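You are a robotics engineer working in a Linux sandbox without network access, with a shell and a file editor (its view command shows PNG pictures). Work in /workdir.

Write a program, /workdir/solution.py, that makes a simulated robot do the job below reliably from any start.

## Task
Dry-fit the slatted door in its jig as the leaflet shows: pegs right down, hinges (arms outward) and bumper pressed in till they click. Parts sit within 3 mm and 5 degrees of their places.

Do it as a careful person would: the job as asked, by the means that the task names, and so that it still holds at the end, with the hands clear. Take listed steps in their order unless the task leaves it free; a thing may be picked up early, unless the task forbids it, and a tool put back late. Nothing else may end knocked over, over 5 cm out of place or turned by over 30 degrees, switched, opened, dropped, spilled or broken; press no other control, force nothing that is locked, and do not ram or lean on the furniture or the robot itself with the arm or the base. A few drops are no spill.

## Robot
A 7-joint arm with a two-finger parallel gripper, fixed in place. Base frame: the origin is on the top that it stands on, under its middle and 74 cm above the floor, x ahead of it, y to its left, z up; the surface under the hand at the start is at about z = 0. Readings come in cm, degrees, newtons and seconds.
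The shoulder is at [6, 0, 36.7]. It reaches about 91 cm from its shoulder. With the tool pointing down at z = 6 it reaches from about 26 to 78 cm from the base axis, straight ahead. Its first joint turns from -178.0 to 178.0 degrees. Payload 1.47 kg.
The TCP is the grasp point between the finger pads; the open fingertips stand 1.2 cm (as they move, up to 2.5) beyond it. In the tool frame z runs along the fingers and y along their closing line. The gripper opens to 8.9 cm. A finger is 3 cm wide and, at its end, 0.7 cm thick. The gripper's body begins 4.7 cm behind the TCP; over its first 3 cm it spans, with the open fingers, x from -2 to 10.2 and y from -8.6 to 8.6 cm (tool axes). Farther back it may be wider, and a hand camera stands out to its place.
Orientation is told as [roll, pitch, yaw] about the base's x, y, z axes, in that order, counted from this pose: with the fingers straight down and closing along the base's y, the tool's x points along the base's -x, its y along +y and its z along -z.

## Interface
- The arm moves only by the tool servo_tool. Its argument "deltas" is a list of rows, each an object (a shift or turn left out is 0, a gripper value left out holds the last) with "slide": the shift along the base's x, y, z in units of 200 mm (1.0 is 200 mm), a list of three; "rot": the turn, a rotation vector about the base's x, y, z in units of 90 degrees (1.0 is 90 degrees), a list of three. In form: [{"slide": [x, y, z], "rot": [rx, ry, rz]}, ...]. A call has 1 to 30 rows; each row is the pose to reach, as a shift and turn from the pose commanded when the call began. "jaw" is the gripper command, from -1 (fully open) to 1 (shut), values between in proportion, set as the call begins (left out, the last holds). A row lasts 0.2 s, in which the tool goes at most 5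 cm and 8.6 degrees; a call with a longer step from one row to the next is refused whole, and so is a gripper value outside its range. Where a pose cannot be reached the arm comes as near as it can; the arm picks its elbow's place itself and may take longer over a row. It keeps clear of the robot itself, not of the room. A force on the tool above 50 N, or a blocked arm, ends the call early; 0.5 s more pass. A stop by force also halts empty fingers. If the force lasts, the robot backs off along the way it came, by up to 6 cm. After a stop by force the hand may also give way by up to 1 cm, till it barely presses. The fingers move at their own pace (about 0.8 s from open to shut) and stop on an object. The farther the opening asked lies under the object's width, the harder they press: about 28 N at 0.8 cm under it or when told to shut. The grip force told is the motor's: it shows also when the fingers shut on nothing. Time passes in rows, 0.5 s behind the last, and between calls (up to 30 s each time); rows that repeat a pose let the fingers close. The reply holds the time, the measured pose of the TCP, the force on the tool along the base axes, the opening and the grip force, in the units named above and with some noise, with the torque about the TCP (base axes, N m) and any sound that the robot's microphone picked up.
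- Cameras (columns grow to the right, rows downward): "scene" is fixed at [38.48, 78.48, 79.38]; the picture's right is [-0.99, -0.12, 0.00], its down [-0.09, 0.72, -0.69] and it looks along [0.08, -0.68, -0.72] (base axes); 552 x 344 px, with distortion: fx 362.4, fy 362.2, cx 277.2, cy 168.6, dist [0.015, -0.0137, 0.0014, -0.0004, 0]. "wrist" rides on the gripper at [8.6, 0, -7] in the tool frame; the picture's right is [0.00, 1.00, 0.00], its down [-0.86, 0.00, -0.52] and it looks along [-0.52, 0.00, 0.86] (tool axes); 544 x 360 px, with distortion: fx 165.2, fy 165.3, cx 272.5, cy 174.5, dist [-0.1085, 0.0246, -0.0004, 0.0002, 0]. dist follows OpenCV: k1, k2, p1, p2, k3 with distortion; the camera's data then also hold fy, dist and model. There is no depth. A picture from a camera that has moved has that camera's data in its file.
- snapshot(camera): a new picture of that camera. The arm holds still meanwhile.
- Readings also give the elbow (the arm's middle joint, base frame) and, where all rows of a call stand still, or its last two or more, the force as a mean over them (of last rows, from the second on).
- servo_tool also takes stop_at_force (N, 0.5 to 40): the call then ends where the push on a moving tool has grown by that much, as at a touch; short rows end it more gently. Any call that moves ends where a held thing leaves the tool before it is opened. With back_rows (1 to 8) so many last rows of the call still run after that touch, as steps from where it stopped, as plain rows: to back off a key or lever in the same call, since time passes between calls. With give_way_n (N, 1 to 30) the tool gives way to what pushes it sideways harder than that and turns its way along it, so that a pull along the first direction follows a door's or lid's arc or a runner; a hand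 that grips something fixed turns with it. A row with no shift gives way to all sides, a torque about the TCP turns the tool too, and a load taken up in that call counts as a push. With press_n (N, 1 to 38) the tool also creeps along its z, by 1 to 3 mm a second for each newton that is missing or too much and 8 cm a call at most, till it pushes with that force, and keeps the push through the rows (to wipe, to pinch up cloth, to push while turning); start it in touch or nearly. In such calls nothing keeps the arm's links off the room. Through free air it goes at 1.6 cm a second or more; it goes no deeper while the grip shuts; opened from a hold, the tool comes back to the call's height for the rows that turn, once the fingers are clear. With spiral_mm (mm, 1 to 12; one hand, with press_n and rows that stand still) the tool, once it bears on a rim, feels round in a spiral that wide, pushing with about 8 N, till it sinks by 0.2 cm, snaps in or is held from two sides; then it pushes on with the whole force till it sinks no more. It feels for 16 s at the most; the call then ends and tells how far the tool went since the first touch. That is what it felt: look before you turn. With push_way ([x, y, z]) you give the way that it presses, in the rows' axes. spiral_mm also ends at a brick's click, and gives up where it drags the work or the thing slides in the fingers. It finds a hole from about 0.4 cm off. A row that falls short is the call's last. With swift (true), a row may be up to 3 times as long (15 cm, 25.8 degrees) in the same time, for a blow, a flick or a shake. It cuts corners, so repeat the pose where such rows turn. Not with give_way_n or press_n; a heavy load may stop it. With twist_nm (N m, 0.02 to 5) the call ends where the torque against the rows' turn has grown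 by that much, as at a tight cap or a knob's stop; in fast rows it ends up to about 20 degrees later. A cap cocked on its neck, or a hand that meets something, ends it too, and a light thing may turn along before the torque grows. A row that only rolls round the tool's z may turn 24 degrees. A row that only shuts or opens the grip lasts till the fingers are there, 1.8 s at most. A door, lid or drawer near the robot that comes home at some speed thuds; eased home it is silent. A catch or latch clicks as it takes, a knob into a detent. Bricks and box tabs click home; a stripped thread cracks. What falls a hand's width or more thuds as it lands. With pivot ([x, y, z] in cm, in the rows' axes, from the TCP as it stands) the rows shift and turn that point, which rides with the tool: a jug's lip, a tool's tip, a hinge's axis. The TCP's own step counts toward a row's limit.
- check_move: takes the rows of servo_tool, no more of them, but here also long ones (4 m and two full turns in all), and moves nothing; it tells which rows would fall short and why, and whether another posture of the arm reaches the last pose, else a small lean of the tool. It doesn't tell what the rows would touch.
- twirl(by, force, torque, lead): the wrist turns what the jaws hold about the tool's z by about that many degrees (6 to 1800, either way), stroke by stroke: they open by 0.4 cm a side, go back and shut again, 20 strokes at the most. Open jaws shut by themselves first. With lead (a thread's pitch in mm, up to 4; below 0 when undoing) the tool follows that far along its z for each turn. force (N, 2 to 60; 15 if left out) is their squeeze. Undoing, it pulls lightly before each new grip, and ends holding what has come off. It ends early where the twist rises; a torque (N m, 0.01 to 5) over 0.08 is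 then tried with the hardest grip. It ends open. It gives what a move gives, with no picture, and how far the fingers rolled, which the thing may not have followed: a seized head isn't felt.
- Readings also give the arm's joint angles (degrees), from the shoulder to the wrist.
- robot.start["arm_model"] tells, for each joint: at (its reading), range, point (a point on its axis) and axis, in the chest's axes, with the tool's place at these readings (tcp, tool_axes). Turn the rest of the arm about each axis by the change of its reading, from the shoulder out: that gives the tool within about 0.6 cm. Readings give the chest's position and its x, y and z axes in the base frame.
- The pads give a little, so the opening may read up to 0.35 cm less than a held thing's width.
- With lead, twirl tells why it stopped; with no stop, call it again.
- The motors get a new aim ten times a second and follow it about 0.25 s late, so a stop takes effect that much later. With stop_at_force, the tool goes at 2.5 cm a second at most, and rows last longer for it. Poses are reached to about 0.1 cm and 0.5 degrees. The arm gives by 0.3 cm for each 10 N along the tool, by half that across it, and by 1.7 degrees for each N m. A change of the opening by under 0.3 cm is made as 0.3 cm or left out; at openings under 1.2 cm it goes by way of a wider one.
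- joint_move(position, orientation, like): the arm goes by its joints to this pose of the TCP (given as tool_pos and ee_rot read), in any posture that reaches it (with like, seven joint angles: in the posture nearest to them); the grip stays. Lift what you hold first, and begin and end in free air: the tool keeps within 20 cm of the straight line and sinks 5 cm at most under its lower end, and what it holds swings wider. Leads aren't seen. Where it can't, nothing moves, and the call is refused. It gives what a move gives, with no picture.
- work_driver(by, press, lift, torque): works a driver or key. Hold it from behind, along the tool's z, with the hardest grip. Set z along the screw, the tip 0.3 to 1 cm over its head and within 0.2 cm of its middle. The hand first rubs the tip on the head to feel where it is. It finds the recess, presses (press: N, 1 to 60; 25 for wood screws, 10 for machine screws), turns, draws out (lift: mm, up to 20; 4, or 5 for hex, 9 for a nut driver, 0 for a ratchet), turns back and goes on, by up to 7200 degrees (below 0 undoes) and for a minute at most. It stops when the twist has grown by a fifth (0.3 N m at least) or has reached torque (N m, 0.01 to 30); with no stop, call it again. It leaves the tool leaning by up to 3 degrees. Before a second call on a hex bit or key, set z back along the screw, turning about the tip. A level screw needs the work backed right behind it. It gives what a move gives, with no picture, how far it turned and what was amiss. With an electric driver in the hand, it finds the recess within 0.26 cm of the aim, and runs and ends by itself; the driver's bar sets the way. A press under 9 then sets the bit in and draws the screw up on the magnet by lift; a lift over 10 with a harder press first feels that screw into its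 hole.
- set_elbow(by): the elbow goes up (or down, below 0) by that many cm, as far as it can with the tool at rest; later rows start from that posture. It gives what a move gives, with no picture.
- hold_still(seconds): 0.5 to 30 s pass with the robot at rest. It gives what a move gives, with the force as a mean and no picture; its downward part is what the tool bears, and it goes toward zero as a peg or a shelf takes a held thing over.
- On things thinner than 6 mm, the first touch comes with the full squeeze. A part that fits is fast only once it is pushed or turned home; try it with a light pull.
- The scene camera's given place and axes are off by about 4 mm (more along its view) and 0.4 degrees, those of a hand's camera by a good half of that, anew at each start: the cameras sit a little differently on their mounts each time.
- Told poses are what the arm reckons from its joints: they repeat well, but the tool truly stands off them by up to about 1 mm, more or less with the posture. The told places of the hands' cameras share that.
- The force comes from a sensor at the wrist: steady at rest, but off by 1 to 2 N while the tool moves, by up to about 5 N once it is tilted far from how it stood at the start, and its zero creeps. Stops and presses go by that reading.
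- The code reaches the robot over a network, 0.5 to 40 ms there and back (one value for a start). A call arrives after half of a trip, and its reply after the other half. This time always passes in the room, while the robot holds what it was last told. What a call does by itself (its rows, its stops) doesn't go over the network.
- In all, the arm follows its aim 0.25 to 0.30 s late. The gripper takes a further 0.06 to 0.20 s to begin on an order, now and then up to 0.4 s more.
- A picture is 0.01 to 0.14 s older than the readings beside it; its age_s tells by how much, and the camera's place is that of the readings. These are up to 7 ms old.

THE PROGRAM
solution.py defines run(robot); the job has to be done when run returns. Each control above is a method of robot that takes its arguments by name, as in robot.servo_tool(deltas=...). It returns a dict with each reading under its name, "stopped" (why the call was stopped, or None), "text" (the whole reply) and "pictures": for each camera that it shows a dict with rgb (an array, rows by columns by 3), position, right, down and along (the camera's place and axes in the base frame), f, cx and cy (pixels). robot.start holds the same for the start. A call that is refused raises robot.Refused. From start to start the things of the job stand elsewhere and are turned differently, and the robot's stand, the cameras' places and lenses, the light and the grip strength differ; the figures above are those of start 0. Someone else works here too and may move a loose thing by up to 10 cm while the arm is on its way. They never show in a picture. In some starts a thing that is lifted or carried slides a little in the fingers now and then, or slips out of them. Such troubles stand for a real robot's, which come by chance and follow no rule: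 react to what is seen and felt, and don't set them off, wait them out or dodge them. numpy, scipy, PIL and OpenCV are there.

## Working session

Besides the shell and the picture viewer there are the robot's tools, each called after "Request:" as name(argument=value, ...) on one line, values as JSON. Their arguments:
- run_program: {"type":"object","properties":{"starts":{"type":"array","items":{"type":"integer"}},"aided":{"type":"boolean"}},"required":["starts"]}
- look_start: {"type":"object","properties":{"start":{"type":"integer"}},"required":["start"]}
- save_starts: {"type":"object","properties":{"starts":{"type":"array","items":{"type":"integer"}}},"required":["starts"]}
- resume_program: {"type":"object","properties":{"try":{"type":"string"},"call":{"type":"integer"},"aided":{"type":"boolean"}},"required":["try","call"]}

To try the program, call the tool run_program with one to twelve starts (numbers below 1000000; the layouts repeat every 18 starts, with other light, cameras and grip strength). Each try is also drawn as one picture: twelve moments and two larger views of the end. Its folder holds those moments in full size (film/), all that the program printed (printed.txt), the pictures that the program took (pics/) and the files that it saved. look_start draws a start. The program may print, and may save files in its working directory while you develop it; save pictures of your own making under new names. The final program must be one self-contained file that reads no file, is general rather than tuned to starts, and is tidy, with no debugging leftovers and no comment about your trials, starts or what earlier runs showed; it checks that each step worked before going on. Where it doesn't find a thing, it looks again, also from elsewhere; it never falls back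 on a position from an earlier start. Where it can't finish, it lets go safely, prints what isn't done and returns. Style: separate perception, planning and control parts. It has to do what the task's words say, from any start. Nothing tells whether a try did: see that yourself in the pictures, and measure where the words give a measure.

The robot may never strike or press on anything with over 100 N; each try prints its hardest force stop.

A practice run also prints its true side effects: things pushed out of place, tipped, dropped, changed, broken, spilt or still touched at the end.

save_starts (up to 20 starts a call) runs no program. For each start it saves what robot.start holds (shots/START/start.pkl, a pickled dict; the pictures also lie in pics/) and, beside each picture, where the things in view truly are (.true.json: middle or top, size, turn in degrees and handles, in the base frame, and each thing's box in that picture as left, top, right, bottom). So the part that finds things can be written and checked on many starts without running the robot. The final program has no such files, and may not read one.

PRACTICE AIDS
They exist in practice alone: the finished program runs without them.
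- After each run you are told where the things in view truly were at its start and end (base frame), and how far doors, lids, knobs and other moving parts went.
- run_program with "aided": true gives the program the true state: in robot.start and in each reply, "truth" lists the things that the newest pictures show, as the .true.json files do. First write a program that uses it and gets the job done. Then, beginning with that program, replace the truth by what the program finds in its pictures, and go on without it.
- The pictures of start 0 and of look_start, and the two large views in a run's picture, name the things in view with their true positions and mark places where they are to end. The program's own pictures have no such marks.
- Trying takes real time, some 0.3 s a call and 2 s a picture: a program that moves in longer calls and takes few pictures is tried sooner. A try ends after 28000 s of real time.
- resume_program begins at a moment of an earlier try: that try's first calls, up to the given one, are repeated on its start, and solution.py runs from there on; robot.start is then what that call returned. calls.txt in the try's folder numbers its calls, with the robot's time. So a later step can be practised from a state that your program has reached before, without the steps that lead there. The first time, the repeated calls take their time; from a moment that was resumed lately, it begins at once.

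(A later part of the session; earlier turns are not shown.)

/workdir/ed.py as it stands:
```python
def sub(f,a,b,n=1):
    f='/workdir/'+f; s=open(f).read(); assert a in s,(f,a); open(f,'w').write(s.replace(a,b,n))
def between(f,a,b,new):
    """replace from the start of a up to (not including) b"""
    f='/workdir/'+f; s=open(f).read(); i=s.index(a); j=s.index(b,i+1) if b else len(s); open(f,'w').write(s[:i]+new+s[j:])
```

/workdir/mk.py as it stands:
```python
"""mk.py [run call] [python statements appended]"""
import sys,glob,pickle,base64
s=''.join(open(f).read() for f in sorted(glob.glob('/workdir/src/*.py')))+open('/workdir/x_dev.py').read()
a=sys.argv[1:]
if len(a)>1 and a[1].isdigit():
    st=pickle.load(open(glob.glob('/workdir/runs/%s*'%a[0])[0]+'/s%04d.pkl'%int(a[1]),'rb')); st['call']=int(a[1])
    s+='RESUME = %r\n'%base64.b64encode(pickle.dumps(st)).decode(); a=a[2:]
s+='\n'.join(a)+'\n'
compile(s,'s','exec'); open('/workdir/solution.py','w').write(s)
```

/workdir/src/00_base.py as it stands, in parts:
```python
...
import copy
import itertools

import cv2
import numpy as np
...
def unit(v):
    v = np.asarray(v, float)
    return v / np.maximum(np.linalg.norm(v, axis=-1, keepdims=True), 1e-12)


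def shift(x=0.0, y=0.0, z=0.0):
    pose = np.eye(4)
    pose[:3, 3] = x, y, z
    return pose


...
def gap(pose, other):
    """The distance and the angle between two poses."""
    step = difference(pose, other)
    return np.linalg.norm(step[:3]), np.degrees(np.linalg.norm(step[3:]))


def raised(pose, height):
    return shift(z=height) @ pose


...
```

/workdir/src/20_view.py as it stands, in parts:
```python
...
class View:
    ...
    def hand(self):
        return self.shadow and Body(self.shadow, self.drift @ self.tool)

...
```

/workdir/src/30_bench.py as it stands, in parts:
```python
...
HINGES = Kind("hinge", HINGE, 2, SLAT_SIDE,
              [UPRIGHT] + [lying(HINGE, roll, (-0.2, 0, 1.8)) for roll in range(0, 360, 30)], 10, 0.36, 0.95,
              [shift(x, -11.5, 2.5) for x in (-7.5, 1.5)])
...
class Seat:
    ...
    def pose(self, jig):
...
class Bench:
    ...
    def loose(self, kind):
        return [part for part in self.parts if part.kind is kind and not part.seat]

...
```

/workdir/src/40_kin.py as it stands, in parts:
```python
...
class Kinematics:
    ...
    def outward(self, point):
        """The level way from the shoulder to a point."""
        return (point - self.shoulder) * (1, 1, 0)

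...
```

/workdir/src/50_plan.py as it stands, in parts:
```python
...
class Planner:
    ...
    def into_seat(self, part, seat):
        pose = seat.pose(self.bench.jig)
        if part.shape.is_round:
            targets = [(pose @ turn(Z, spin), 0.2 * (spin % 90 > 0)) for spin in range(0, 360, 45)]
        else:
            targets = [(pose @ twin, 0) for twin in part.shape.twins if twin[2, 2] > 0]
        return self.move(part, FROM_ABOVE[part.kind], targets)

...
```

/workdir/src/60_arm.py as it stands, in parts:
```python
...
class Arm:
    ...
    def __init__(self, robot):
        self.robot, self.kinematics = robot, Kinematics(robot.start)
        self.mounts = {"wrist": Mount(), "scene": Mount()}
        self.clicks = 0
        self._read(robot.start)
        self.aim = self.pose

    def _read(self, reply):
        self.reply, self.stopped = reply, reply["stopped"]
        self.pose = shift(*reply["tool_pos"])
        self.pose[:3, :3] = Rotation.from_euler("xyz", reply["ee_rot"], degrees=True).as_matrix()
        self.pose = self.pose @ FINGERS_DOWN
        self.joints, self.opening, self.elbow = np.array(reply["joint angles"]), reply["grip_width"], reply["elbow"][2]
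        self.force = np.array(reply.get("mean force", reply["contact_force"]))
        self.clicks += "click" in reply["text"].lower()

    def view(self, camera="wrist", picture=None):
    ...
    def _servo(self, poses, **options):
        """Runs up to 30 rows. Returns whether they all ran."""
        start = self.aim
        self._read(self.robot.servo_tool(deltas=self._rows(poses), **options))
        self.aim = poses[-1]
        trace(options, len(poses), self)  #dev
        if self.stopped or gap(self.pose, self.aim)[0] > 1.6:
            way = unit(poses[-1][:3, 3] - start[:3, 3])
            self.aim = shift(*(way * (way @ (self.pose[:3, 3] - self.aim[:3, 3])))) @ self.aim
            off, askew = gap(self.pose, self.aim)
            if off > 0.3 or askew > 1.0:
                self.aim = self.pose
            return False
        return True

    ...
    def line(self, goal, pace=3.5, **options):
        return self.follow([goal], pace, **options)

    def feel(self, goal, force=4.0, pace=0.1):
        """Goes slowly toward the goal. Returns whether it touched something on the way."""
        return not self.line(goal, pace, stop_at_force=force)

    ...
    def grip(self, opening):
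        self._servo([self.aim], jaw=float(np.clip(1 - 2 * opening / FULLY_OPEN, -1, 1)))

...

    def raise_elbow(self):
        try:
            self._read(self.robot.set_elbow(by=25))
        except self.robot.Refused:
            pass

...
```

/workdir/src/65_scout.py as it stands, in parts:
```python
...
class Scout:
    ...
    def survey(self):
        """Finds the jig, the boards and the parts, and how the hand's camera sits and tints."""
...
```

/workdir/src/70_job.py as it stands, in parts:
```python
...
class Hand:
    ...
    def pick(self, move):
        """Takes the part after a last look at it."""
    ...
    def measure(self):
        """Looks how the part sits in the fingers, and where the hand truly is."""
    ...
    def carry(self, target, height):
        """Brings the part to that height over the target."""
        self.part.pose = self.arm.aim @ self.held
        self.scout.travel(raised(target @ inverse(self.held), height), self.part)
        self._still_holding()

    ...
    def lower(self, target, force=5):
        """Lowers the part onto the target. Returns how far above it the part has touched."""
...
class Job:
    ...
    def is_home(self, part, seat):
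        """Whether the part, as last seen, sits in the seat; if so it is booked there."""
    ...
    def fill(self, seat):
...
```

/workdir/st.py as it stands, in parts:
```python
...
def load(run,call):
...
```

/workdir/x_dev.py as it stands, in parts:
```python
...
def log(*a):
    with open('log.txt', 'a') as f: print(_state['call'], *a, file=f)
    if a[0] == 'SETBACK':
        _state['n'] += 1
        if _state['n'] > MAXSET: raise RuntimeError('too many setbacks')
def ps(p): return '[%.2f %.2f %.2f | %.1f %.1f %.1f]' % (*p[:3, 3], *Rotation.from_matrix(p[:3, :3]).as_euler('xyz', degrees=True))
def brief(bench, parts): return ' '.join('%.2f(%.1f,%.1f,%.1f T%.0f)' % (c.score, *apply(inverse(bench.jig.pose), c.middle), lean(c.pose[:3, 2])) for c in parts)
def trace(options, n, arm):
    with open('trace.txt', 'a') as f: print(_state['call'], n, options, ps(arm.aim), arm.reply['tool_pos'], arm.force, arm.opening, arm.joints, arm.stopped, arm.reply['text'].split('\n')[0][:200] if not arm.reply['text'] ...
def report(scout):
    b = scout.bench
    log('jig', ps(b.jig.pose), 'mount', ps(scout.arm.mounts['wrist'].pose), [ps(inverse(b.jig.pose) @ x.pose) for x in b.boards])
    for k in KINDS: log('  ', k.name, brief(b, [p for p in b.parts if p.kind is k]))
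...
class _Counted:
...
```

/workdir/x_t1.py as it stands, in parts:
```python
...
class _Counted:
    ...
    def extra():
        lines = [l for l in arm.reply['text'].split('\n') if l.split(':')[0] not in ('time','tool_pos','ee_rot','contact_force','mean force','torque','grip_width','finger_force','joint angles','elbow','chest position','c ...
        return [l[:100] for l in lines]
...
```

```bash
cd /workdir && cat runs/014*/log.txt
```

```text
1 touch [ 0.05  0.03 -1.45] [ 0.    0.   -1.45] [-0.6  0.3  1. ] [0.02, 0.04, 0.02] stopped in row 17: the force on the tool changed by as much as was asked; the commanded pose now lie
6 top [ 0.3  -0.25  0.6 ] [ 0.21 -0.21  0.6 ] [-0.3  0.4  0.2] [-0.01, -0.02, 0.02] stopped in row 11: the force on the tool changed by as much as was asked; the commanded pose now lie
7 push [ 0.31 -0.26  0.6 ] [ 0.21 -0.21  0.45] [-0.6  0.3  2.3] [-0.01, 0.02, 0.02]
8 push [ 0.32 -0.28  0.59] [ 0.2 -0.2  0.3] [-0.9  0.5  5.8] [0.0, 0.04, 0.03]
9 push [ 0.34 -0.25  0.58] [ 0.19 -0.19  0.15] [-1.6 -0.1  7.8] [-0.04, 0.06, 0.04]
10 push [ 0.39 -0.25  0.59] [ 0.16 -0.2  -0.  ] [-2.4 -0.1 11.5] [-0.05, 0.12, 0.04]
11 push [ 0.4  -0.26  0.59] [ 0.13 -0.2  -0.15] [-2.9  0.  13.6] [-0.05, 0.15, 0.04]
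12 push [ 0.41 -0.29  0.59] [ 0.08 -0.2  -0.3 ] [-3.3 -0.1 17.1] [0.0, 0.18, 0.05]
13 push [ 0.47 -0.34  0.59] [ 0.03 -0.2  -0.45] [-3.6 -0.3 19.1] [0.02, 0.19, 0.05]
14 push [ 0.48 -0.35  0.59] [-0.02 -0.2  -0.6 ] [-4.3 -0.7 22.8] [0.02, 0.22, 0.05]
15 push [ 0.45 -0.36  0.58] [-0.09 -0.21 -0.75] [-4.2 -0.4 24.3] [0.02, 0.2, 0.05]
16 push [ 0.46 -0.39  0.55] [-0.15 -0.22 -0.9 ] [-4.6 -0.8 28. ] [0.03, 0.25, 0.05]
17 push [ 0.45 -0.37  0.55] [ 0.5  -0.11  0.51] [-4.8 -1.  29.7] [0.02, 0.25, 0.05]
18 push [ 0.52 -0.48  0.57] [ 0.43 -0.12  0.36] [-4.8 -0.7 32.5] [0.03, 0.17, 0.07]
19 push [ 0.5  -0.48  0.57] [ 0.35 -0.13  0.21] [-4.7 -0.6 34.1] [0.04, 0.18, 0.08]
20 push [ 0.54 -0.52  0.57] [ 0.28 -0.14  0.06] [-6.1 -0.6 38.3] [0.02, 0.2, 0.09]
21 push [ 0.53 -0.52  0.56] [ 0.19 -0.15 -0.09] [-5.9 -1.2 39.8] [0.0, 0.19, 0.09]
22 push [ 0.52 -0.53  0.56] [ 0.1  -0.17 -0.24] [-6.2 -0.9 43.2] [0.01, 0.21, 0.09]
23 push [ 0.46 -0.54  0.57] [ 0.01 -0.18 -0.3 ] [-5.  -1.1 42.6] [0.05, 0.15, 0.12]
24 push [ 0.43 -0.54  0.56] [-0.06 -0.2  -0.36] [-5.6 -1.  44.5] [0.07, 0.16, 0.11]
25 push [ 0.38 -0.56  0.56] [-0.15 -0.21 -0.42] [-4.5 -1.1 43.8] [0.1, 0.09, 0.13]
26 push [ 0.36 -0.56  0.56] [-0.22 -0.23 -0.48] [-5.  -0.9 45.6] [0.11, 0.1, 0.1]
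27 push [ 0.33 -0.56  0.55] [-0.29 -0.24 -0.54] [-3.5 -0.7 44.7] [0.11, 0.07, 0.09]
28 push [ 0.33 -0.57  0.55] [-0.34 -0.25 -0.6 ] [-4.2 -0.6 46.7] [0.13, 0.08, 0.07]
29 push [ 0.32 -0.55  0.54] [-0.41 -0.26 -0.66] [-3.8 -0.4 48. ] [0.12, 0.07, 0.06]
30 relax [ 0.3  -0.64  0.55] [ 0.32 -0.55  0.54] [-3.5  2.4 28.5] [0.09, 0.13, 0.08]
35 pull [-0.56 -0.19 -2.92] [-0.69 -0.17 -2.96] [ 2.2 -1.4 -0.3] [-0.11, -0.11, -0.02]
36 pull [-0.57 -0.22 -2.85] [-0.69 -0.17 -2.84] [ 2.8 -1.4 -0.7] [-0.16, -0.09, -0.02]
37 pull [-0.6  -0.22 -2.77] [-0.69 -0.17 -2.72] [ 2.8 -1.4 -1.7] [-0.16, -0.13, -0.02]
38 pull [-0.61 -0.23 -2.65] [-0.69 -0.17 -2.6 ] [ 2.6 -1.5 -1.7] [-0.16, -0.12, -0.01]
39 pull [-0.59 -0.23 -2.58] [-0.69 -0.17 -2.48] [ 1.6 -2.  -1.6] [-0.14, -0.07, 0.0]
40 pull [-0.58 -0.2  -2.4 ] [-0.69 -0.17 -2.36] [ 1.8 -2.1 -1.7] [-0.15, -0.03, 0.0]
```

```bash
cd /workdir && ls -t v | head -60 | tr '\n' ' '; ls runs/012_start0/film runs/014_start0/pics; python3 -c "
import json;d=json.load(open('shots/0/pics/000_scene.true.json'))
for t in (d if isinstance(d,list) else d.get('things',d)): print(str(t)[:330])" | grep -i "hinge\|bumper\|jig"; cat start0/pics/000_scene.json | head -c 900
```

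```text
a.png b.png cal1.pkl c.png runs/012_start0/film:
00_199s.png
01_222s.png
02_266s.png
03_296s.png
04_333s.png
05_392s.png
06_437s.png
07_511s.png
08_569s.png
09_634s.png
10_742s.png
11_797s.png

runs/014_start0/pics:
440_wrist.json
440_wrist.png
482_wrist.json
482_wrist.png
{'name': 'door jig', 'centre': [48.8, 7.8, 1.4], 'size': [28.0, 36.0, 2.7], 'yaw': 135.0, 'tilt': 0, 'foot_top_z': [0.0, 2.7], 'box': [192, 127, 349, 245]}
{'name': 'hinge stile', 'centre': [68.9, -11.6, 2.1], 'size': [5.0, 32.0, 1.8], 'yaw': 135.0, 'tilt': 0, 'foot_top_z': [1.2, 3.0], 'box': [171, 106, 262, 154]}
{'name': 'bumper stile', 'centre': [63.2, -5.9, 2.1], 'size': [5.0, 32.0, 1.8], 'yaw': 135.0, 'tilt': 0, 'foot_top_z': [1.2, 3.0], 'box': [183, 117, 276, 169]}
{'name': 'press-in hinge', 'centre': [40.9, 32.0, 4.5], 'size': [3.3, 4.6, 6.1], 'yaw': 135.0, 'tilt': 0, 'foot_top_z': [1.5, 7.6], 'box': [280, 233, 301, 260]}
{'name': 'press-in hinge', 'centre': [34.5, 38.3, 4.5], 'size': [3.3, 4.6, 6.1], 'yaw': 135.0, 'tilt': 0, 'foot_top_z': [1.5, 7.6], 'box': [306, 260, 327, 289]}
{"position": [38.48, 78.48, 79.38], "right": [-0.9928, -0.1201, 0.0], "down": [-0.0871, 0.7197, -0.6888], "along": [0.0827, -0.6838, -0.7249], "f": 362.4, "cx": 277.2, "cy": 168.6, "fy": 362.2, "dist": [0.015, -0.0137, 0.0014, -0.0004, 0], "model": "radial", "age_s": 0.078}
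```

View /workdir/runs/012_start0/s0418_check.jpg

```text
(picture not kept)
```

```bash
cd /workdir && ls runs; ls runs/001*/ runs/001*/pics | tr '\n' ' ' | cut -c1-900; ls *.png look* 2>/dev/null | head
```

```text
002_start0
003_start0
005_start1
005_start15
006_start1
007_start5
008_start13
008_start16
008_start2
008_start5
009_start0
010_start0
011_start0
012_start0
013_start0
014_start0ls: cannot access 'runs/001*/': No such file or directory
ls: cannot access 'runs/001*/pics': No such file or directory
```

View /workdir/start0/pics/000_scene.png

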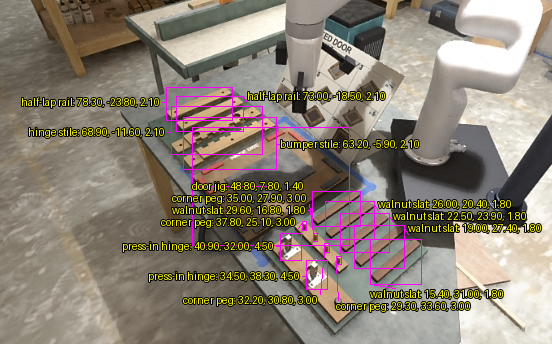

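```bash
cd /workdir && python3 - <<'EOF'
import cv2,glob,numpy as np
fs=sorted(glob.glob('runs/002_start0/pics/*wrist.png'))+sorted(glob.glob('runs/003_start0/pics/*wrist.png'))
print(len(fs),[f[5:8]+f[-14:-10] for f in fs])
t=[cv2.resize(cv2.imread(f),(204,135))[::-1,::-1] for f in fs]
while len(t)%8: t.append(t[0]*0)
cv2.imwrite('v/a.png',np.vstack([np.hstack(t[i:i+8]) for i in range(0,len(t),8)]))
EOF
```

```text
22 ['002/000', '002/006', '003/000', '003/004', '003/006', '003/008', '003/010', '003/013', '003/015', '003/017', '003/020', '003/022', '003/026', '003/028', '003/030', '003/032', '003/035', '003/037', '003/039', '003/042', '003/044', '003/046']
```

View /workdir/v/a.png

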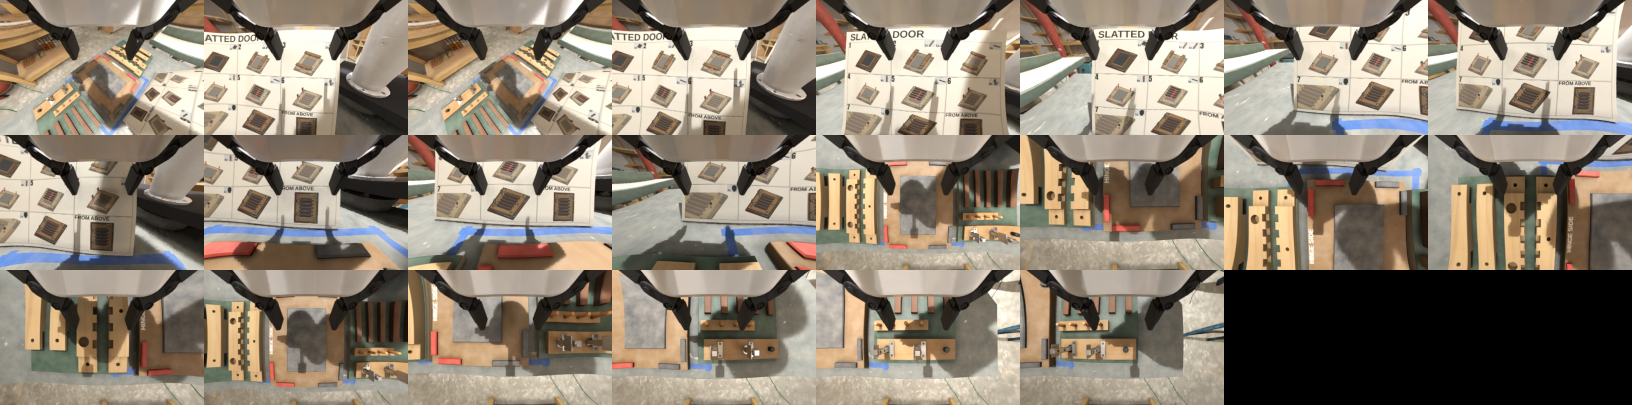

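```bash
cd /workdir && python3 - <<'EOF'
import cv2,glob,numpy as np
def c(n,x,y,h,s):
    im=cv2.imread('runs/003_start0/pics/%s_wrist.png'%n)[::-1,::-1].copy()
    return cv2.resize(cv2.getRectSubPix(im,(2*h,2*h),(x,y)),(s,s),interpolation=cv2.INTER_CUBIC)
cv2.imwrite('v/a.png',np.hstack([c('017',272,195,55,520),c('020',265,190,62,520),c('004',300,280,60,520)]))
EOF
```

```text
(no output)
```

View /workdir/v/a.png

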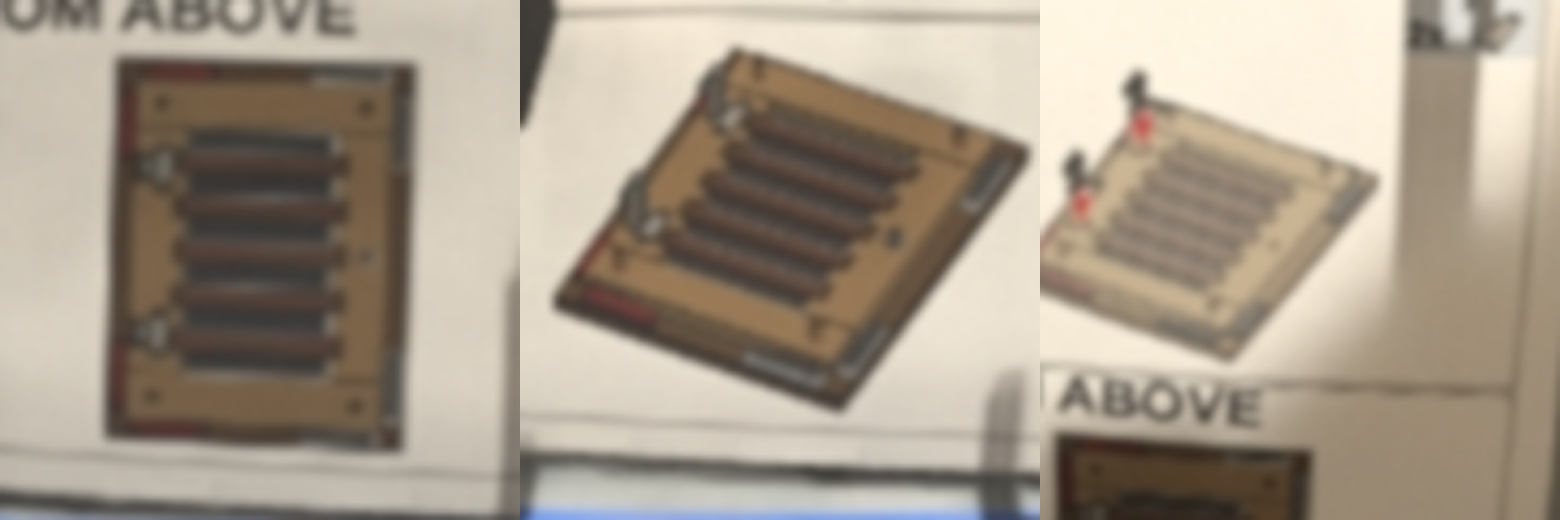

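```bash
cd /workdir && python3 - <<'EOF'
from ed import *
sub('src/60_arm.py','if self.stopped or gap(self.pose, self.aim)[0] > 1.6:','if self.stopped or gap(self.pose, self.aim)[0] > 1.6 + 0.04 * np.linalg.norm(self.force):')
between('x_dev.py','def trace(','def report(','''def extra(arm):
    return [l[:160] for l in arm.reply['text'].split('\\n') if l.split(':')[0] not in ('time','tool_pos','ee_rot','contact_force','mean force','torque','grip_width','finger_force','joint angles','elbow','chest position','chest axes') and not l.startswith('joints allow') and not l.startswith('truth')]
def trace(options, n, arm):
    with open('trace.txt', 'a') as f: print(_state['call'], n, options, ps(arm.aim), arm.reply['tool_pos'], arm.force, arm.opening, arm.joints, extra(arm), file=f)
''')
EOF
cat > t_body.py <<'EOF'
def run(robot):
    job = Job(_Counted(robot)); job.scout.survey(); arm, bench = job.arm, job.bench
    p0 = arm.pose
    def say(n): log(n, (arm.pose - p0)[:3, 3].round(2), (arm.aim - p0)[:3, 3].round(2), arm.force, arm.reply['torque'], arm.reply['ee_rot'], *extra(arm))
    def truth():
        r = robot.snapshot(camera='scene')
        log([(t['name'], t['centre'], t['yaw'], t['tilt']) for t in r['truth'] if 'press-in' in t['name'] or 'push-in' in t['name']])
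    arm.feel(raised(arm.aim, -2.5), 8, 0.12); say('touch')
    arm.grip(2.6); arm.line(raised(arm.aim, -2.2), 0.5); arm.grip(1.95)
    arm.feel(raised(arm.aim, -1.2), 4, 0.12); say('flange'); arm.grip(0); say('shut')
    for k in range(24):
        arm.line(shift(*(0.02 * arm.force[:2]), -0.15 if arm.force[2] < 40 else -0.06) @ arm.aim, 0.3); say('push')
        if arm.force[2] > 46: break
    arm.line(raised(p0, arm.pose[2, 3] - p0[2, 3]), 0.5); say('relax')
    for k in range(5):
        arm.line(raised(arm.aim, 0.12), 0.1); say('pull')
        if arm.force[2] < -8: break
    arm.line(raised(arm.aim, -0.5), 0.2)
    arm.grip(3); arm.line(raised(arm.aim, 8))
    part = bench.loose(HINGES)[0]; part.pose = bench.seats[13].pose(bench.jig); job.is_home(part, bench.seats[13])
    truth()
    job.fill(bench.seats[15]); truth()
EOF
python3 mk.py 012 390 "$(cat t_body.py)"
```

```text
(no output)
```

Request:
resume_program(try="012_start0", call=390, aided=true)

```text
start 0: the program ran to its end; ended at 748 s after 72 calls; force stops 0; side effects: none; picture: runs/015_start0/film.png
truly, at the start (base frame, cm): door jig middle [48.8, 7.8, 1.4], turned 135.0 degrees; hinge stile middle [68.9, -11.6, 2.1], turned 135.0 degrees; bumper stile middle [63.2, -5.9, 2.1], turned 135.0 degrees; half-lap rail middle [73.0, -18.5, 2.1], turned -135.0 degrees; half-lap rail middle [78.3, -23.8, 2.1], turned -135.0 degrees; walnut slat middle [29.6, 16.8, 1.8], turned -135.0 degrees; walnut slat middle [26.0, 20.4, 1.8], turned -135.0 degrees; walnut slat middle [22.5, 23.9, 1.8], turned -135.0 degrees; walnut slat middle [19.0, 27.4, 1.8], turned -135.0 degrees; walnut slat middle [15.4, 31.0, 1.8], turned -135.0 degrees; corner peg middle [37.8, 25.1, 3.0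], turned 135.0 degrees; corner peg middle [35.0, 27.9, 3.0], turned 135.0 degrees; corner peg middle [32.2, 30.8, 3.0], turned 135.0 degrees; corner peg middle [29.3, 33.6, 3.0], turned 135.0 degrees; press-in hinge middle [40.9, 32.0, 4.5], turned 135.0 degrees; press-in hinge middle [34.5, 38.3, 4.5], turned 135.0 degrees
truly, at the end (base frame, cm): door jig middle [48.8, 7.8, 1.4], turned 135.0 degrees; hinge stile middle [55.6, 1.1, 3.0], turned 135.0 degrees; bumper stile middle [42.1, 14.5, 3.0], turned 135.0 degrees; half-lap rail middle [39.1, -2.0, 3.0], turned -45.0 degrees; half-lap rail middle [58.6, 17.5, 3.0], turned 135.0 degrees; walnut slat middle [54.8, 13.7, 3.3], turned 135.0 degrees; walnut slat middle [51.7, 10.7, 3.3], turned -45.0 degrees; walnut slat middle [48.8, 7.8, 3.3], turned -45.0 degrees; walnut slat middle [45.9, 4.9, 3.3], turned -45.0 degrees; walnut slat middle [43.0, 1.9, 3.3], turned -45.0 degrees; corner peg middle [45.8, -8.7, 3.9], turned 135.0 degrees; corner peg middle [32.4, 4.8, 3.9], turned 133.0 degrees; corner peg middle [65.3, 10.8, 3.9], turned 138.0 degrees; corner peg middle [51.8, 24.2, 3.9], turned 135.0 degrees; press-in hinge middle [50.4, -4.8, 6.0], turned 135.0 degrees; press-in hinge middle [34.5, 38.3, 4.5], turned 135.0 degrees
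```

```bash
cd /workdir && cat runs/015*/log.txt | cut -c1-220; grep -v "\[\]$" runs/015*/trace.txt | grep -v "changed by as much" | cut -c1-300
```

```text
391 touch [ 0.05  0.03 -1.45] [ 0.    0.   -1.45] [-0.6  0.3  1. ] [0.02, 0.04, 0.02] [-0.1, -0.1, -134.9] stopped in row 17: the force on the tool changed by as much as was asked; the commanded pose now lies on the row'
395 flange [ 0.04 -0.01 -4.13] [ 0.    0.   -4.13] [0.  0.3 0.2] [-0.02, 0.01, 0.02] [-0.2, -0.2, -134.9] stopped in row 6: the force on the tool changed by as much as was asked; the commanded pose now lies on the row's 
396 shut [ 0.    0.1  -4.14] [ 0.    0.   -4.13] [-1.31  1.38  0.94] [0.13, 0.05, 0.02] [-0.4, -0.2, -134.9]
397 push [ 0.    0.1  -4.14] [-0.03  0.03 -4.28] [-1.8  1.8  2.6] [0.16, 0.06, 0.02] [-0.4, -0.1, -134.9]
398 push [ 0.01  0.1  -4.15] [-0.06  0.06 -4.43] [-3.2  0.7  7.1] [0.18, 0.16, 0.01] [-0.5, -0.2, -134.9]
399 push [ 0.    0.1  -4.16] [-0.13  0.08 -4.58] [-2.8  0.9  8.6] [0.19, 0.16, 0.02] [-0.4, -0.1, -134.9]
400 push [ 0.01  0.1  -4.16] [-0.18  0.1  -4.73] [-4.7  1.  13.2] [0.21, 0.24, 0.02] [-0.5, -0.1, -134.9]
401 push [ 0.01  0.1  -4.16] [-0.28  0.12 -4.88] [-4.1  1.2 14.7] [0.24, 0.26, 0.02] [-0.4, 0.0, -134.9]
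402 push [ 0.    0.11 -4.17] [-0.36  0.14 -5.03] [-4.5  0.5 18.3] [0.2, 0.27, 0.03] [-0.3, 0.0, -134.9]
403 push [ 0.    0.11 -4.17] [-0.45  0.15 -5.18] [-3.9  0.6 19.7] [0.2, 0.26, 0.03] [-0.2, 0.1, -134.9]
404 push [-0.01  0.11 -4.17] [-0.53  0.16 -5.33] [-4.2  0.9 23.2] [0.21, 0.28, 0.03] [-0.1, 0.2, -134.9]
405 push [-0.01  0.11 -4.18] [-0.61  0.18 -5.48] [-5.2  1.1 25.7] [0.2, 0.29, 0.04] [-0.1, 0.2, -134.9]
406 push [-0.02  0.11 -4.19] [-0.71  0.2  -5.63] [-5.3  0.1 29.2] [0.21, 0.28, 0.05] [0.1, 0.3, -134.9]
407 push [-0.06  0.08 -4.22] [-0.82  0.2  -5.78] [-4.   0.4 29.5] [0.15, 0.18, 0.09] [0.3, 0.4, -134.9] heard: snap
408 push [-0.06  0.08 -4.23] [-0.9   0.21 -5.93] [-3.2  0.7 31.9] [0.13, 0.3, 0.08] [0.3, 0.5, -134.9]
409 push [-0.06  0.08 -4.24] [-0.96  0.23 -6.08] [-5.6  1.  36.6] [0.18, 0.28, 0.04] [0.3, 0.5, -134.9]
410 push [-0.06  0.08 -4.24] [-1.08  0.25 -6.23] [-4.9  1.2 38. ] [0.19, 0.36, 0.04] [0.3, 0.5, -134.9]
411 push [-0.06  0.08 -4.25] [-1.17  0.27 -6.38] [-3.6 -0.1 38.9] [0.2, 0.39, 0.07] [0.4, 0.6, -134.9]
412 push [-0.06  0.08 -4.26] [-1.25  0.27 -6.53] [-4.   0.2 42.8] [0.22, 0.49, 0.06] [0.4, 0.6, -134.9]
413 push [-0.06  0.08 -4.26] [-1.33  0.27 -6.59] [-2.2  0.4 42.1] [0.21, 0.54, 0.04] [0.4, 0.6, -134.9]
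414 push [-0.06  0.08 -4.26] [-1.37  0.28 -6.65] [-3.2  0.4 44.4] [0.19, 0.57, 0.09] [0.4, 0.6, -134.9]
415 push [-0.06  0.08 -4.26] [-1.43  0.29 -6.71] [-2.3  0.6 45.8] [0.21, 0.62, 0.07] [0.4, 0.6, -134.9]
416 push [-0.06  0.08 -4.26] [-1.48  0.3  -6.77] [-2.7  0.7 45.7] [0.25, 0.61, 0.02] [0.4, 0.7, -134.9]
417 push [-0.07  0.08 -4.27] [-1.53  0.31 -6.83] [-1.3 -0.4 46.8] [0.23, 0.66, 0.07] [0.5, 0.7, -134.9]
418 relax [-0.04  0.06 -4.26] [ 0.    0.   -4.27] [-3.4  1.3  1.5] [0.33, -0.36, 0.02] [-0.2, 0.6, -134.9]
419 pull [-0.04  0.06 -4.25] [ 0.    0.   -4.15] [-2.6  1.2  0.1] [0.36, -0.35, 0.02] [-0.3, 0.6, -134.9]
420 pull [-0.02  0.07 -4.17] [ 0.    0.   -4.03] [-2.6  1.8 -0.1] [0.23, -0.28, 0.0] [-0.3, 0.4, -134.9]
421 pull [ 0.01  0.09 -4.09] [ 0.    0.   -3.91] [-2.3  2.  -0.6] [0.18, -0.17, 0.01] [-0.3, 0.2, -134.9]
422 pull [ 0.01  0.1  -3.99] [ 0.    0.   -3.79] [-1.4  2.5 -1.9] [0.09, -0.07, 0.0] [-0.3, 0.0, -134.9]
423 pull [-0.04  0.   -3.81] [ 0.    0.   -3.67] [-1.6  2.1 -3.3] [-0.09, 0.08, 0.11] [-0.2, -0.5, -134.7]
426   home? hinge 0.00 [0.00 0.00 0.00 | 0.0 0.0 0.0] 0.00
426 [('press-in hinge', [50.4, -4.8, 6.0], 135.0, 0), ('press-in hinge', [34.5, 38.3, 4.5], 135.0, 0), ('push-in bumper', [29.4, 43.5, 2.6], 135.0, 0)]
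426 MOVE bumper 1.93 [38.97 -11.53 5.08 | 180.0 0.0 -90.0]
429 last look bumper 0.73 moved 0.07 0.0
432 gripped 1.55 of 1.56 [-0.01  0.58  0.34] off 0.06 0.25
435 in hand 0.41 [-0.02 0.01 -0.01 | -0.0 0.0 -0.0] drift 0.05 0.06
437   lowered True [-0.06 -0.06 0.11 | -0.0 -0.1 -0.3] [-0.1  0.2  0.5] [-0.01, -0.02, 0.01]
444   top at 0.28 [0.2 0.  0.7]
445     push 0.27 2.8 0
446     push 0.26 8.0 0
447     push 0.25 10.9 0
448     push 0.24 16.2 0
449     push 0.23 19.0 0
450     push 0.23 20.6 0
451     push 0.20 25.5 0
452     push 0.12 27.0 0
453     push 0.12 32.3 0
454     push 0.11 34.9 0
455     push 0.11 40.2 0
456     push 0.11 43.0 0
460   home? bumper 0.80 [-0.03 0.01 -0.00 | 0.0 -0.0 90.0] 0.03
460 [('press-in hinge', [50.4, -4.8, 6.0], 135.0, 0), ('press-in hinge', [34.5, 38.3, 4.5], 135.0, 0)]
407 1 {} [50.04 -5.38 5.02 | -179.9 0.2 45.1] [50.8, -5.5, 6.58] [-4.   0.4 29.5] 1.58 [ -6.2  26.9  -0.7 132.3   1.4  20.3 -53.2] ['heard: snap']
425 1 {'jaw': 0.3258426966292135} [50.86 -5.58 6.63 | -179.9 0.2 45.1] [50.83, -5.57, 6.98] [-0.25  0.53 -0.03] 2.95 [ -5.8  26.5  -1.1 131.5   0.7  22.4 -52.7] ['heard: pop']
452 2 {} [41.64 14.87 6.31 | -179.8 0.1 45.1] [41.74, 14.82, 7.35] [-8.5 -3.6 27.1] 0.0 [ 11.4  18.8   9.2 145.4 -10.1  16.4 -14.9] ['heard: snap']
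```

```bash
cd /workdir && grep -E "^(41[7-9]|42[0-7]) " runs/015*/trace.txt | cut -c1-260; sed -n '417,428p' runs/015*/calls.txt
```

```text
417 1 {} [49.33 -5.27 3.97 | -179.9 0.2 45.1] [50.79, -5.5, 6.53] [-1.3 -0.4 46.8] 1.58 [ -6.3  26.9  -0.6 132.6   1.4  19.8 -53.3] []
418 7 {} [50.86 -5.58 6.53 | -179.9 0.2 45.1] [50.82, -5.52, 6.54] [-3.4  1.3  1.5] 1.58 [ -7.   27.    0.  132.    1.8  20.8 -53.9] []
419 2 {} [50.86 -5.58 6.65 | -179.9 0.2 45.1] [50.82, -5.52, 6.55] [-2.6  1.2  0.1] 1.58 [ -7.   27.   -0.1 132.    1.8  20.9 -53.9] []
420 2 {} [50.86 -5.58 6.77 | -179.9 0.2 45.1] [50.84, -5.51, 6.63] [-2.6  1.8 -0.1] 1.58 [ -6.8  27.   -0.2 131.8   1.6  21.2 -53.6] []
421 2 {} [50.86 -5.58 6.89 | -179.9 0.2 45.1] [50.87, -5.49, 6.71] [-2.3  2.  -0.6] 1.58 [ -6.6  26.9  -0.4 131.7   1.5  21.5 -53.4] []
422 2 {} [50.86 -5.58 7.01 | -179.9 0.2 45.1] [50.87, -5.48, 6.81] [-1.4  2.5 -1.9] 1.58 [ -6.2  26.7  -0.6 131.6   1.2  22.  -53.1] []
423 2 {} [50.86 -5.58 7.13 | -179.9 0.2 45.1] [50.82, -5.58, 6.99] [-1.6  2.1 -3.3] 1.58 [ -5.8  26.5  -1.1 131.5   0.7  22.5 -52.7] []
424 3 {} [50.86 -5.58 6.63 | -179.9 0.2 45.1] [50.83, -5.57, 6.98] [-7.6  2.4  8.9] 1.58 [ -5.9  26.5  -1.  131.5   0.7  22.5 -52.8] []
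425 1 {'jaw': 0.3258426966292135} [50.86 -5.58 6.63 | -179.9 0.2 45.1] [50.83, -5.57, 6.98] [-0.25  0.53 -0.03] 2.95 [ -5.8  26.5  -1.1 131.5   0.7  22.4 -52.7] ['heard: pop']
426 3 {} [50.86 -5.58 14.63 | -179.9 0.2 45.1] [50.84, -5.6, 14.59] [ 0.1  0.3 -0.1] 2.95 [ -5.9  14.5  -1.2 132.5   0.3  33.  -52.1] []
427 23 {} [29.38 43.38 10.14 | -179.8 -0.0 45.0] [29.43, 43.39, 10.17] [-0.3  0.5 -0.5] 2.95 [ 44.2  27.8  16.9 123.  -15.1  31.   27.5] []
417 687.9 s servo_tool
418 689.9 s servo_tool
419 690.9 s servo_tool
420 691.8 s servo_tool
421 692.8 s servo_tool
422 693.7 s servo_tool
423 694.7 s servo_tool
424 695.8 s servo_tool
425 697.8 s servo_tool
426 699.0 s servo_tool
427 699.0 s snapshot
428 704.4 s servo_tool
```

```bash
cd /workdir && python3 - <<'EOF'
from ed import *
sub('src/60_arm.py','self.clicks = 0','self.sounds = []')
sub('src/60_arm.py','''        self.clicks += "click" in reply["text"].lower()
''','''        self.sounds += re.findall(r"snap|click|pop|thud", " ".join(re.findall(r"heard.*", reply["text"])))
''')
sub('src/00_base.py','import itertools\n','import itertools\nimport re\n')
sub('src/60_arm.py','''    def raise_elbow(''','''    def push(self, most):
        """Pushes down harder step by step, till it hears something or reaches the force, and eases off.
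        The arm yields outward under the load, so the aim is led inward to keep the push straight.
        Returns the height at which it ended."""
        start, rest, heard = self.aim, self.force, len(self.sounds)
        inward = -unit(self.kinematics.outward(self.pose[:3, 3]))
        for _ in range(30):
            force = self.force - rest
            if force[2] > most or len(self.sounds) > heard:
                break
            down = np.clip(0.04 * (most + 1 - force[2]), 0.05, 0.25)
            if not self._servo([shift(*(down * (0.5 * inward - Z) + 0.015 * force * (1, 1, 0))) @ self.aim]):
                break
            log('    push', (self.pose - start)[:3, 3].round(2), (self.force - rest).round(1), self.reply['torque'], self.sounds[heard:])  #dev
        height = self.pose[2, 3]
        self.line(shift(*(self.pose - start)[:3, 3]) @ start, 0.6)
        return height

    def raise_elbow(''')
EOF
cat > t_body.py <<'EOF'
def run(robot):
    job = Job(_Counted(robot)); job.scout.survey(); arm, bench, hand = job.arm, job.bench, job.hand
    p0 = arm.pose
    def say(n): log(n, (arm.pose - p0)[:3, 3].round(2), (arm.aim - p0)[:3, 3].round(2), arm.force, arm.reply['torque'], arm.sounds)
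    arm.feel(raised(arm.aim, -2.5), 8, 0.12); say('touch')
    arm.grip(3); arm.line(raised(arm.aim, 3)); arm.grip(0)
    arm.line(arm.aim @ shift(0, -0.55, 0))
    arm.feel(raised(arm.aim, -2), 4, 0.12); say('top')
    arm.push(46); say('end')
    arm.line(raised(arm.aim, 4))
    seat = bench.seats[13]
    part = min(bench.loose(HINGES), key=lambda p: np.linalg.norm(p.place - seat.pose(bench.jig)[:3, 3])); part.pose = seat.pose(bench.jig); job.is_home(part, seat)
    part, seat = bench.loose(HINGES)[0], bench.seats[14]
    move = job.planner.into_seat(part, seat); hand.pick(move)
    hand.carry(move.target, 1.75); hand.measure(); hand.lower(move.target, 8); p0 = arm.pose
    arm.grip(2.6); arm.line(raised(arm.aim, -2.2), 0.5); arm.grip(1.95)
    arm.feel(raised(arm.aim, -1.2), 4, 0.12); say('flange'); arm.grip(0); say('shut')
    arm.push(46); say('end')
    arm.grip(2.6); say('open'); arm.line(raised(arm.aim, 8)); say('up')
EOF
python3 mk.py 012 390 "$(cat t_body.py)"
```

```text
(no output)
```

Request:
resume_program(try="012_start0", call=390)

```text
start 0: the program ran to its end; ended at 723 s after 45 calls; force stops 0; side effects: none; picture: runs/016_start0/film.png
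truly, at the start (base frame, cm): door jig middle [48.8, 7.8, 1.4], turned 135.0 degrees; hinge stile middle [68.9, -11.6, 2.1], turned 135.0 degrees; bumper stile middle [63.2, -5.9, 2.1], turned 135.0 degrees; half-lap rail middle [73.0, -18.5, 2.1], turned -135.0 degrees; half-lap rail middle [78.3, -23.8, 2.1], turned -135.0 degrees; walnut slat middle [29.6, 16.8, 1.8], turned -135.0 degrees; walnut slat middle [26.0, 20.4, 1.8], turned -135.0 degrees; walnut slat middle [22.5, 23.9, 1.8], turned -135.0 degrees; walnut slat middle [19.0, 27.4, 1.8], turned -135.0 degrees; walnut slat middle [15.4, 31.0, 1.8], turned -135.0 degrees; corner peg middle [37.8, 25.1, 3.0], turned 135.0 degrees; corner peg middle [35.0, 27.9, 3.0], turned 135.0 degrees; corner peg middle [32.2, 30.8, 3.0], turned 135.0 degrees; corner peg middle [29.3, 33.6, 3.0], turned 135.0 degrees; press-in hinge middle [40.9, 32.0, 4.5], turned 135.0 degrees; press-in hinge middle [34.5, 38.3, 4.5], turned 135.0 degrees
truly, at the end (base frame, cm): door jig middle [48.8, 7.8, 1.4], turned 135.0 degrees; hinge stile middle [55.5, 1.0, 3.0], turned 135.0 degrees; bumper stile middle [42.0, 14.5, 3.0], turned 135.0 degrees; half-lap rail middle [39.1, -2.0, 3.0], turned -45.0 degrees; half-lap rail middle [58.5, 17.5, 3.0], turned 135.0 degrees; walnut slat middle [54.7, 13.6, 3.3], turned 135.0 degrees; walnut slat middle [51.7, 10.8, 3.3], turned -45.0 degrees; walnut slat middle [48.7, 7.8, 3.3], turned -45.0 degrees; walnut slat middle [45.9, 4.8, 3.3], turned -45.0 degrees; walnut slat middle [43.0, 1.8, 3.3], turned -45.0 degrees; corner peg middle [32.4, 4.8, 3.9], turned 133.0 degrees; corner peg middle [65.3, 10.7, 3.9], turned 135.0 degrees; corner peg middle [51.8, 24.2, 3.9], turned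 135.0 degrees; press-in hinge middle [50.4, -4.8, 5.9], turned 135.0 degrees; press-in hinge middle [61.4, 6.2, 5.9], turned 135.0 degrees; push-in bumper middle [29.4, 43.5, 2.6], turned 135.0 degrees
```

```bash
cd /workdir && cat runs/016*/log.txt | cut -c1-220
```

```text
391 touch [ 0.05  0.03 -1.45] [ 0.    0.   -1.45] [-0.6  0.3  1. ] [0.02, 0.04, 0.02] []
396 top [-0.28  0.34  0.6 ] [-0.39  0.39  0.6 ] [-0.2  0.   0.4] [0.02, -0.01, 0.02] []
397     push [ 0.03 -0.01  0.02] [ 0.9 -0.4  2.7] [-0.01, -0.04, 0.02] []
398     push [ 0.06 -0.02  0.01] [-0.8 -0.5  8.4] [0.0, 0.01, 0.02] []
399     push [ 0.04 -0.02  0.01] [ 0.   0.  11.4] [0.01, -0.01, 0.02] []
400     push [ 0.05 -0.03  0.  ] [-0.4  0.3 16.6] [0.0, 0.06, 0.02] []
401     push [ 0.06 -0.02 -0.01] [-0.7 -0.4 20.2] [-0.03, 0.06, 0.02] []
402     push [ 0.04 -0.04 -0.01] [-0.3 -0.1 25.3] [-0.01, 0.09, 0.02] []
403     push [ 0.02 -0.06 -0.02] [-0.3  0.3 28.8] [0.01, 0.1, 0.03] []
404     push [-0.01 -0.04 -0.03] [-0.9 -0.2 32.5] [-0.03, 0.09, 0.04] []
405     push [-0.01  0.   -0.13] [-1.   1.2 36.3] [-0.05, 0.17, 0.0] ['snap']
406 end [-0.37  0.39  0.48] [-0.4   0.39  0.47] [-0.1  0.1  0.7] [0.01, 0.0, 0.01] ['snap']
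407   home? hinge 0.00 [0.00 0.00 0.00 | 0.0 0.0 0.0] 0.00
410 last look hinge 0.46 moved 0.03 0.7
413 gripped 1.66 of 1.60 [0.01 0.45 0.12] off 0.05 0.30
417 in hand 0.54 [-0.02 0.03 0.00 | -0.0 0.2 0.1] drift 0.05 0.05
419   lowered True [-0.02 -0.05 0.13 | -0.1 -0.0 -0.3] [-0.8  0.3  1. ] [-0.06, -0.04, 0.02]
423 flange [ 0.04  0.   -2.63] [-0.05  0.02 -2.63] [0.  0.1 0.6] [-0.01, 0.05, 0.02] ['snap']
424 shut [-0.01  0.06 -2.62] [-0.05  0.02 -2.63] [-0.46  0.79  0.77] [0.06, 0.1, 0.02] ['snap']
425     push [0.04 0.04 0.  ] [-0.7  0.   4.2] [0.08, 0.16, 0.01] []
426     push [0.02 0.04 0.  ] [0.8 0.1 6. ] [0.09, 0.16, 0.01] []
427     push [ 0.01  0.03 -0.01] [-0.   0.  10.7] [0.1, 0.23, 0.02] []
428     push [ 0.01  0.03 -0.01] [-0.1 -0.1 13.6] [0.12, 0.28, 0.01] []
429     push [ 0.01  0.04 -0.02] [-1.6 -0.1 18.4] [0.11, 0.3, 0.01] []
430     push [ 0.    0.04 -0.03] [ 0.2  0.2 20.1] [0.11, 0.24, 0.02] []
431     push [-0.01  0.04 -0.03] [-0.2  0.1 22.9] [0.12, 0.22, 0.01] []
432     push [-0.01  0.07 -0.09] [-1.9  0.  28.1] [0.09, 0.3, 0.04] ['snap']
433 end [-0.05  0.08 -2.71] [-0.06  0.09 -2.72] [-2.9  0.3  2.9] [0.32, -0.36, 0.07] ['snap', 'snap']
434 open [-0.04  0.08 -2.72] [-0.06  0.09 -2.72] [-0.42 -0.01  0.49] [0.02, 0.06, 0.01] ['snap', 'snap']
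435 up [-0.02  0.06  5.27] [-0.06  0.09  5.28] [ 0.1  0.2 -0.5] [-0.02, 0.0, 0.01] ['snap', 'snap']
```

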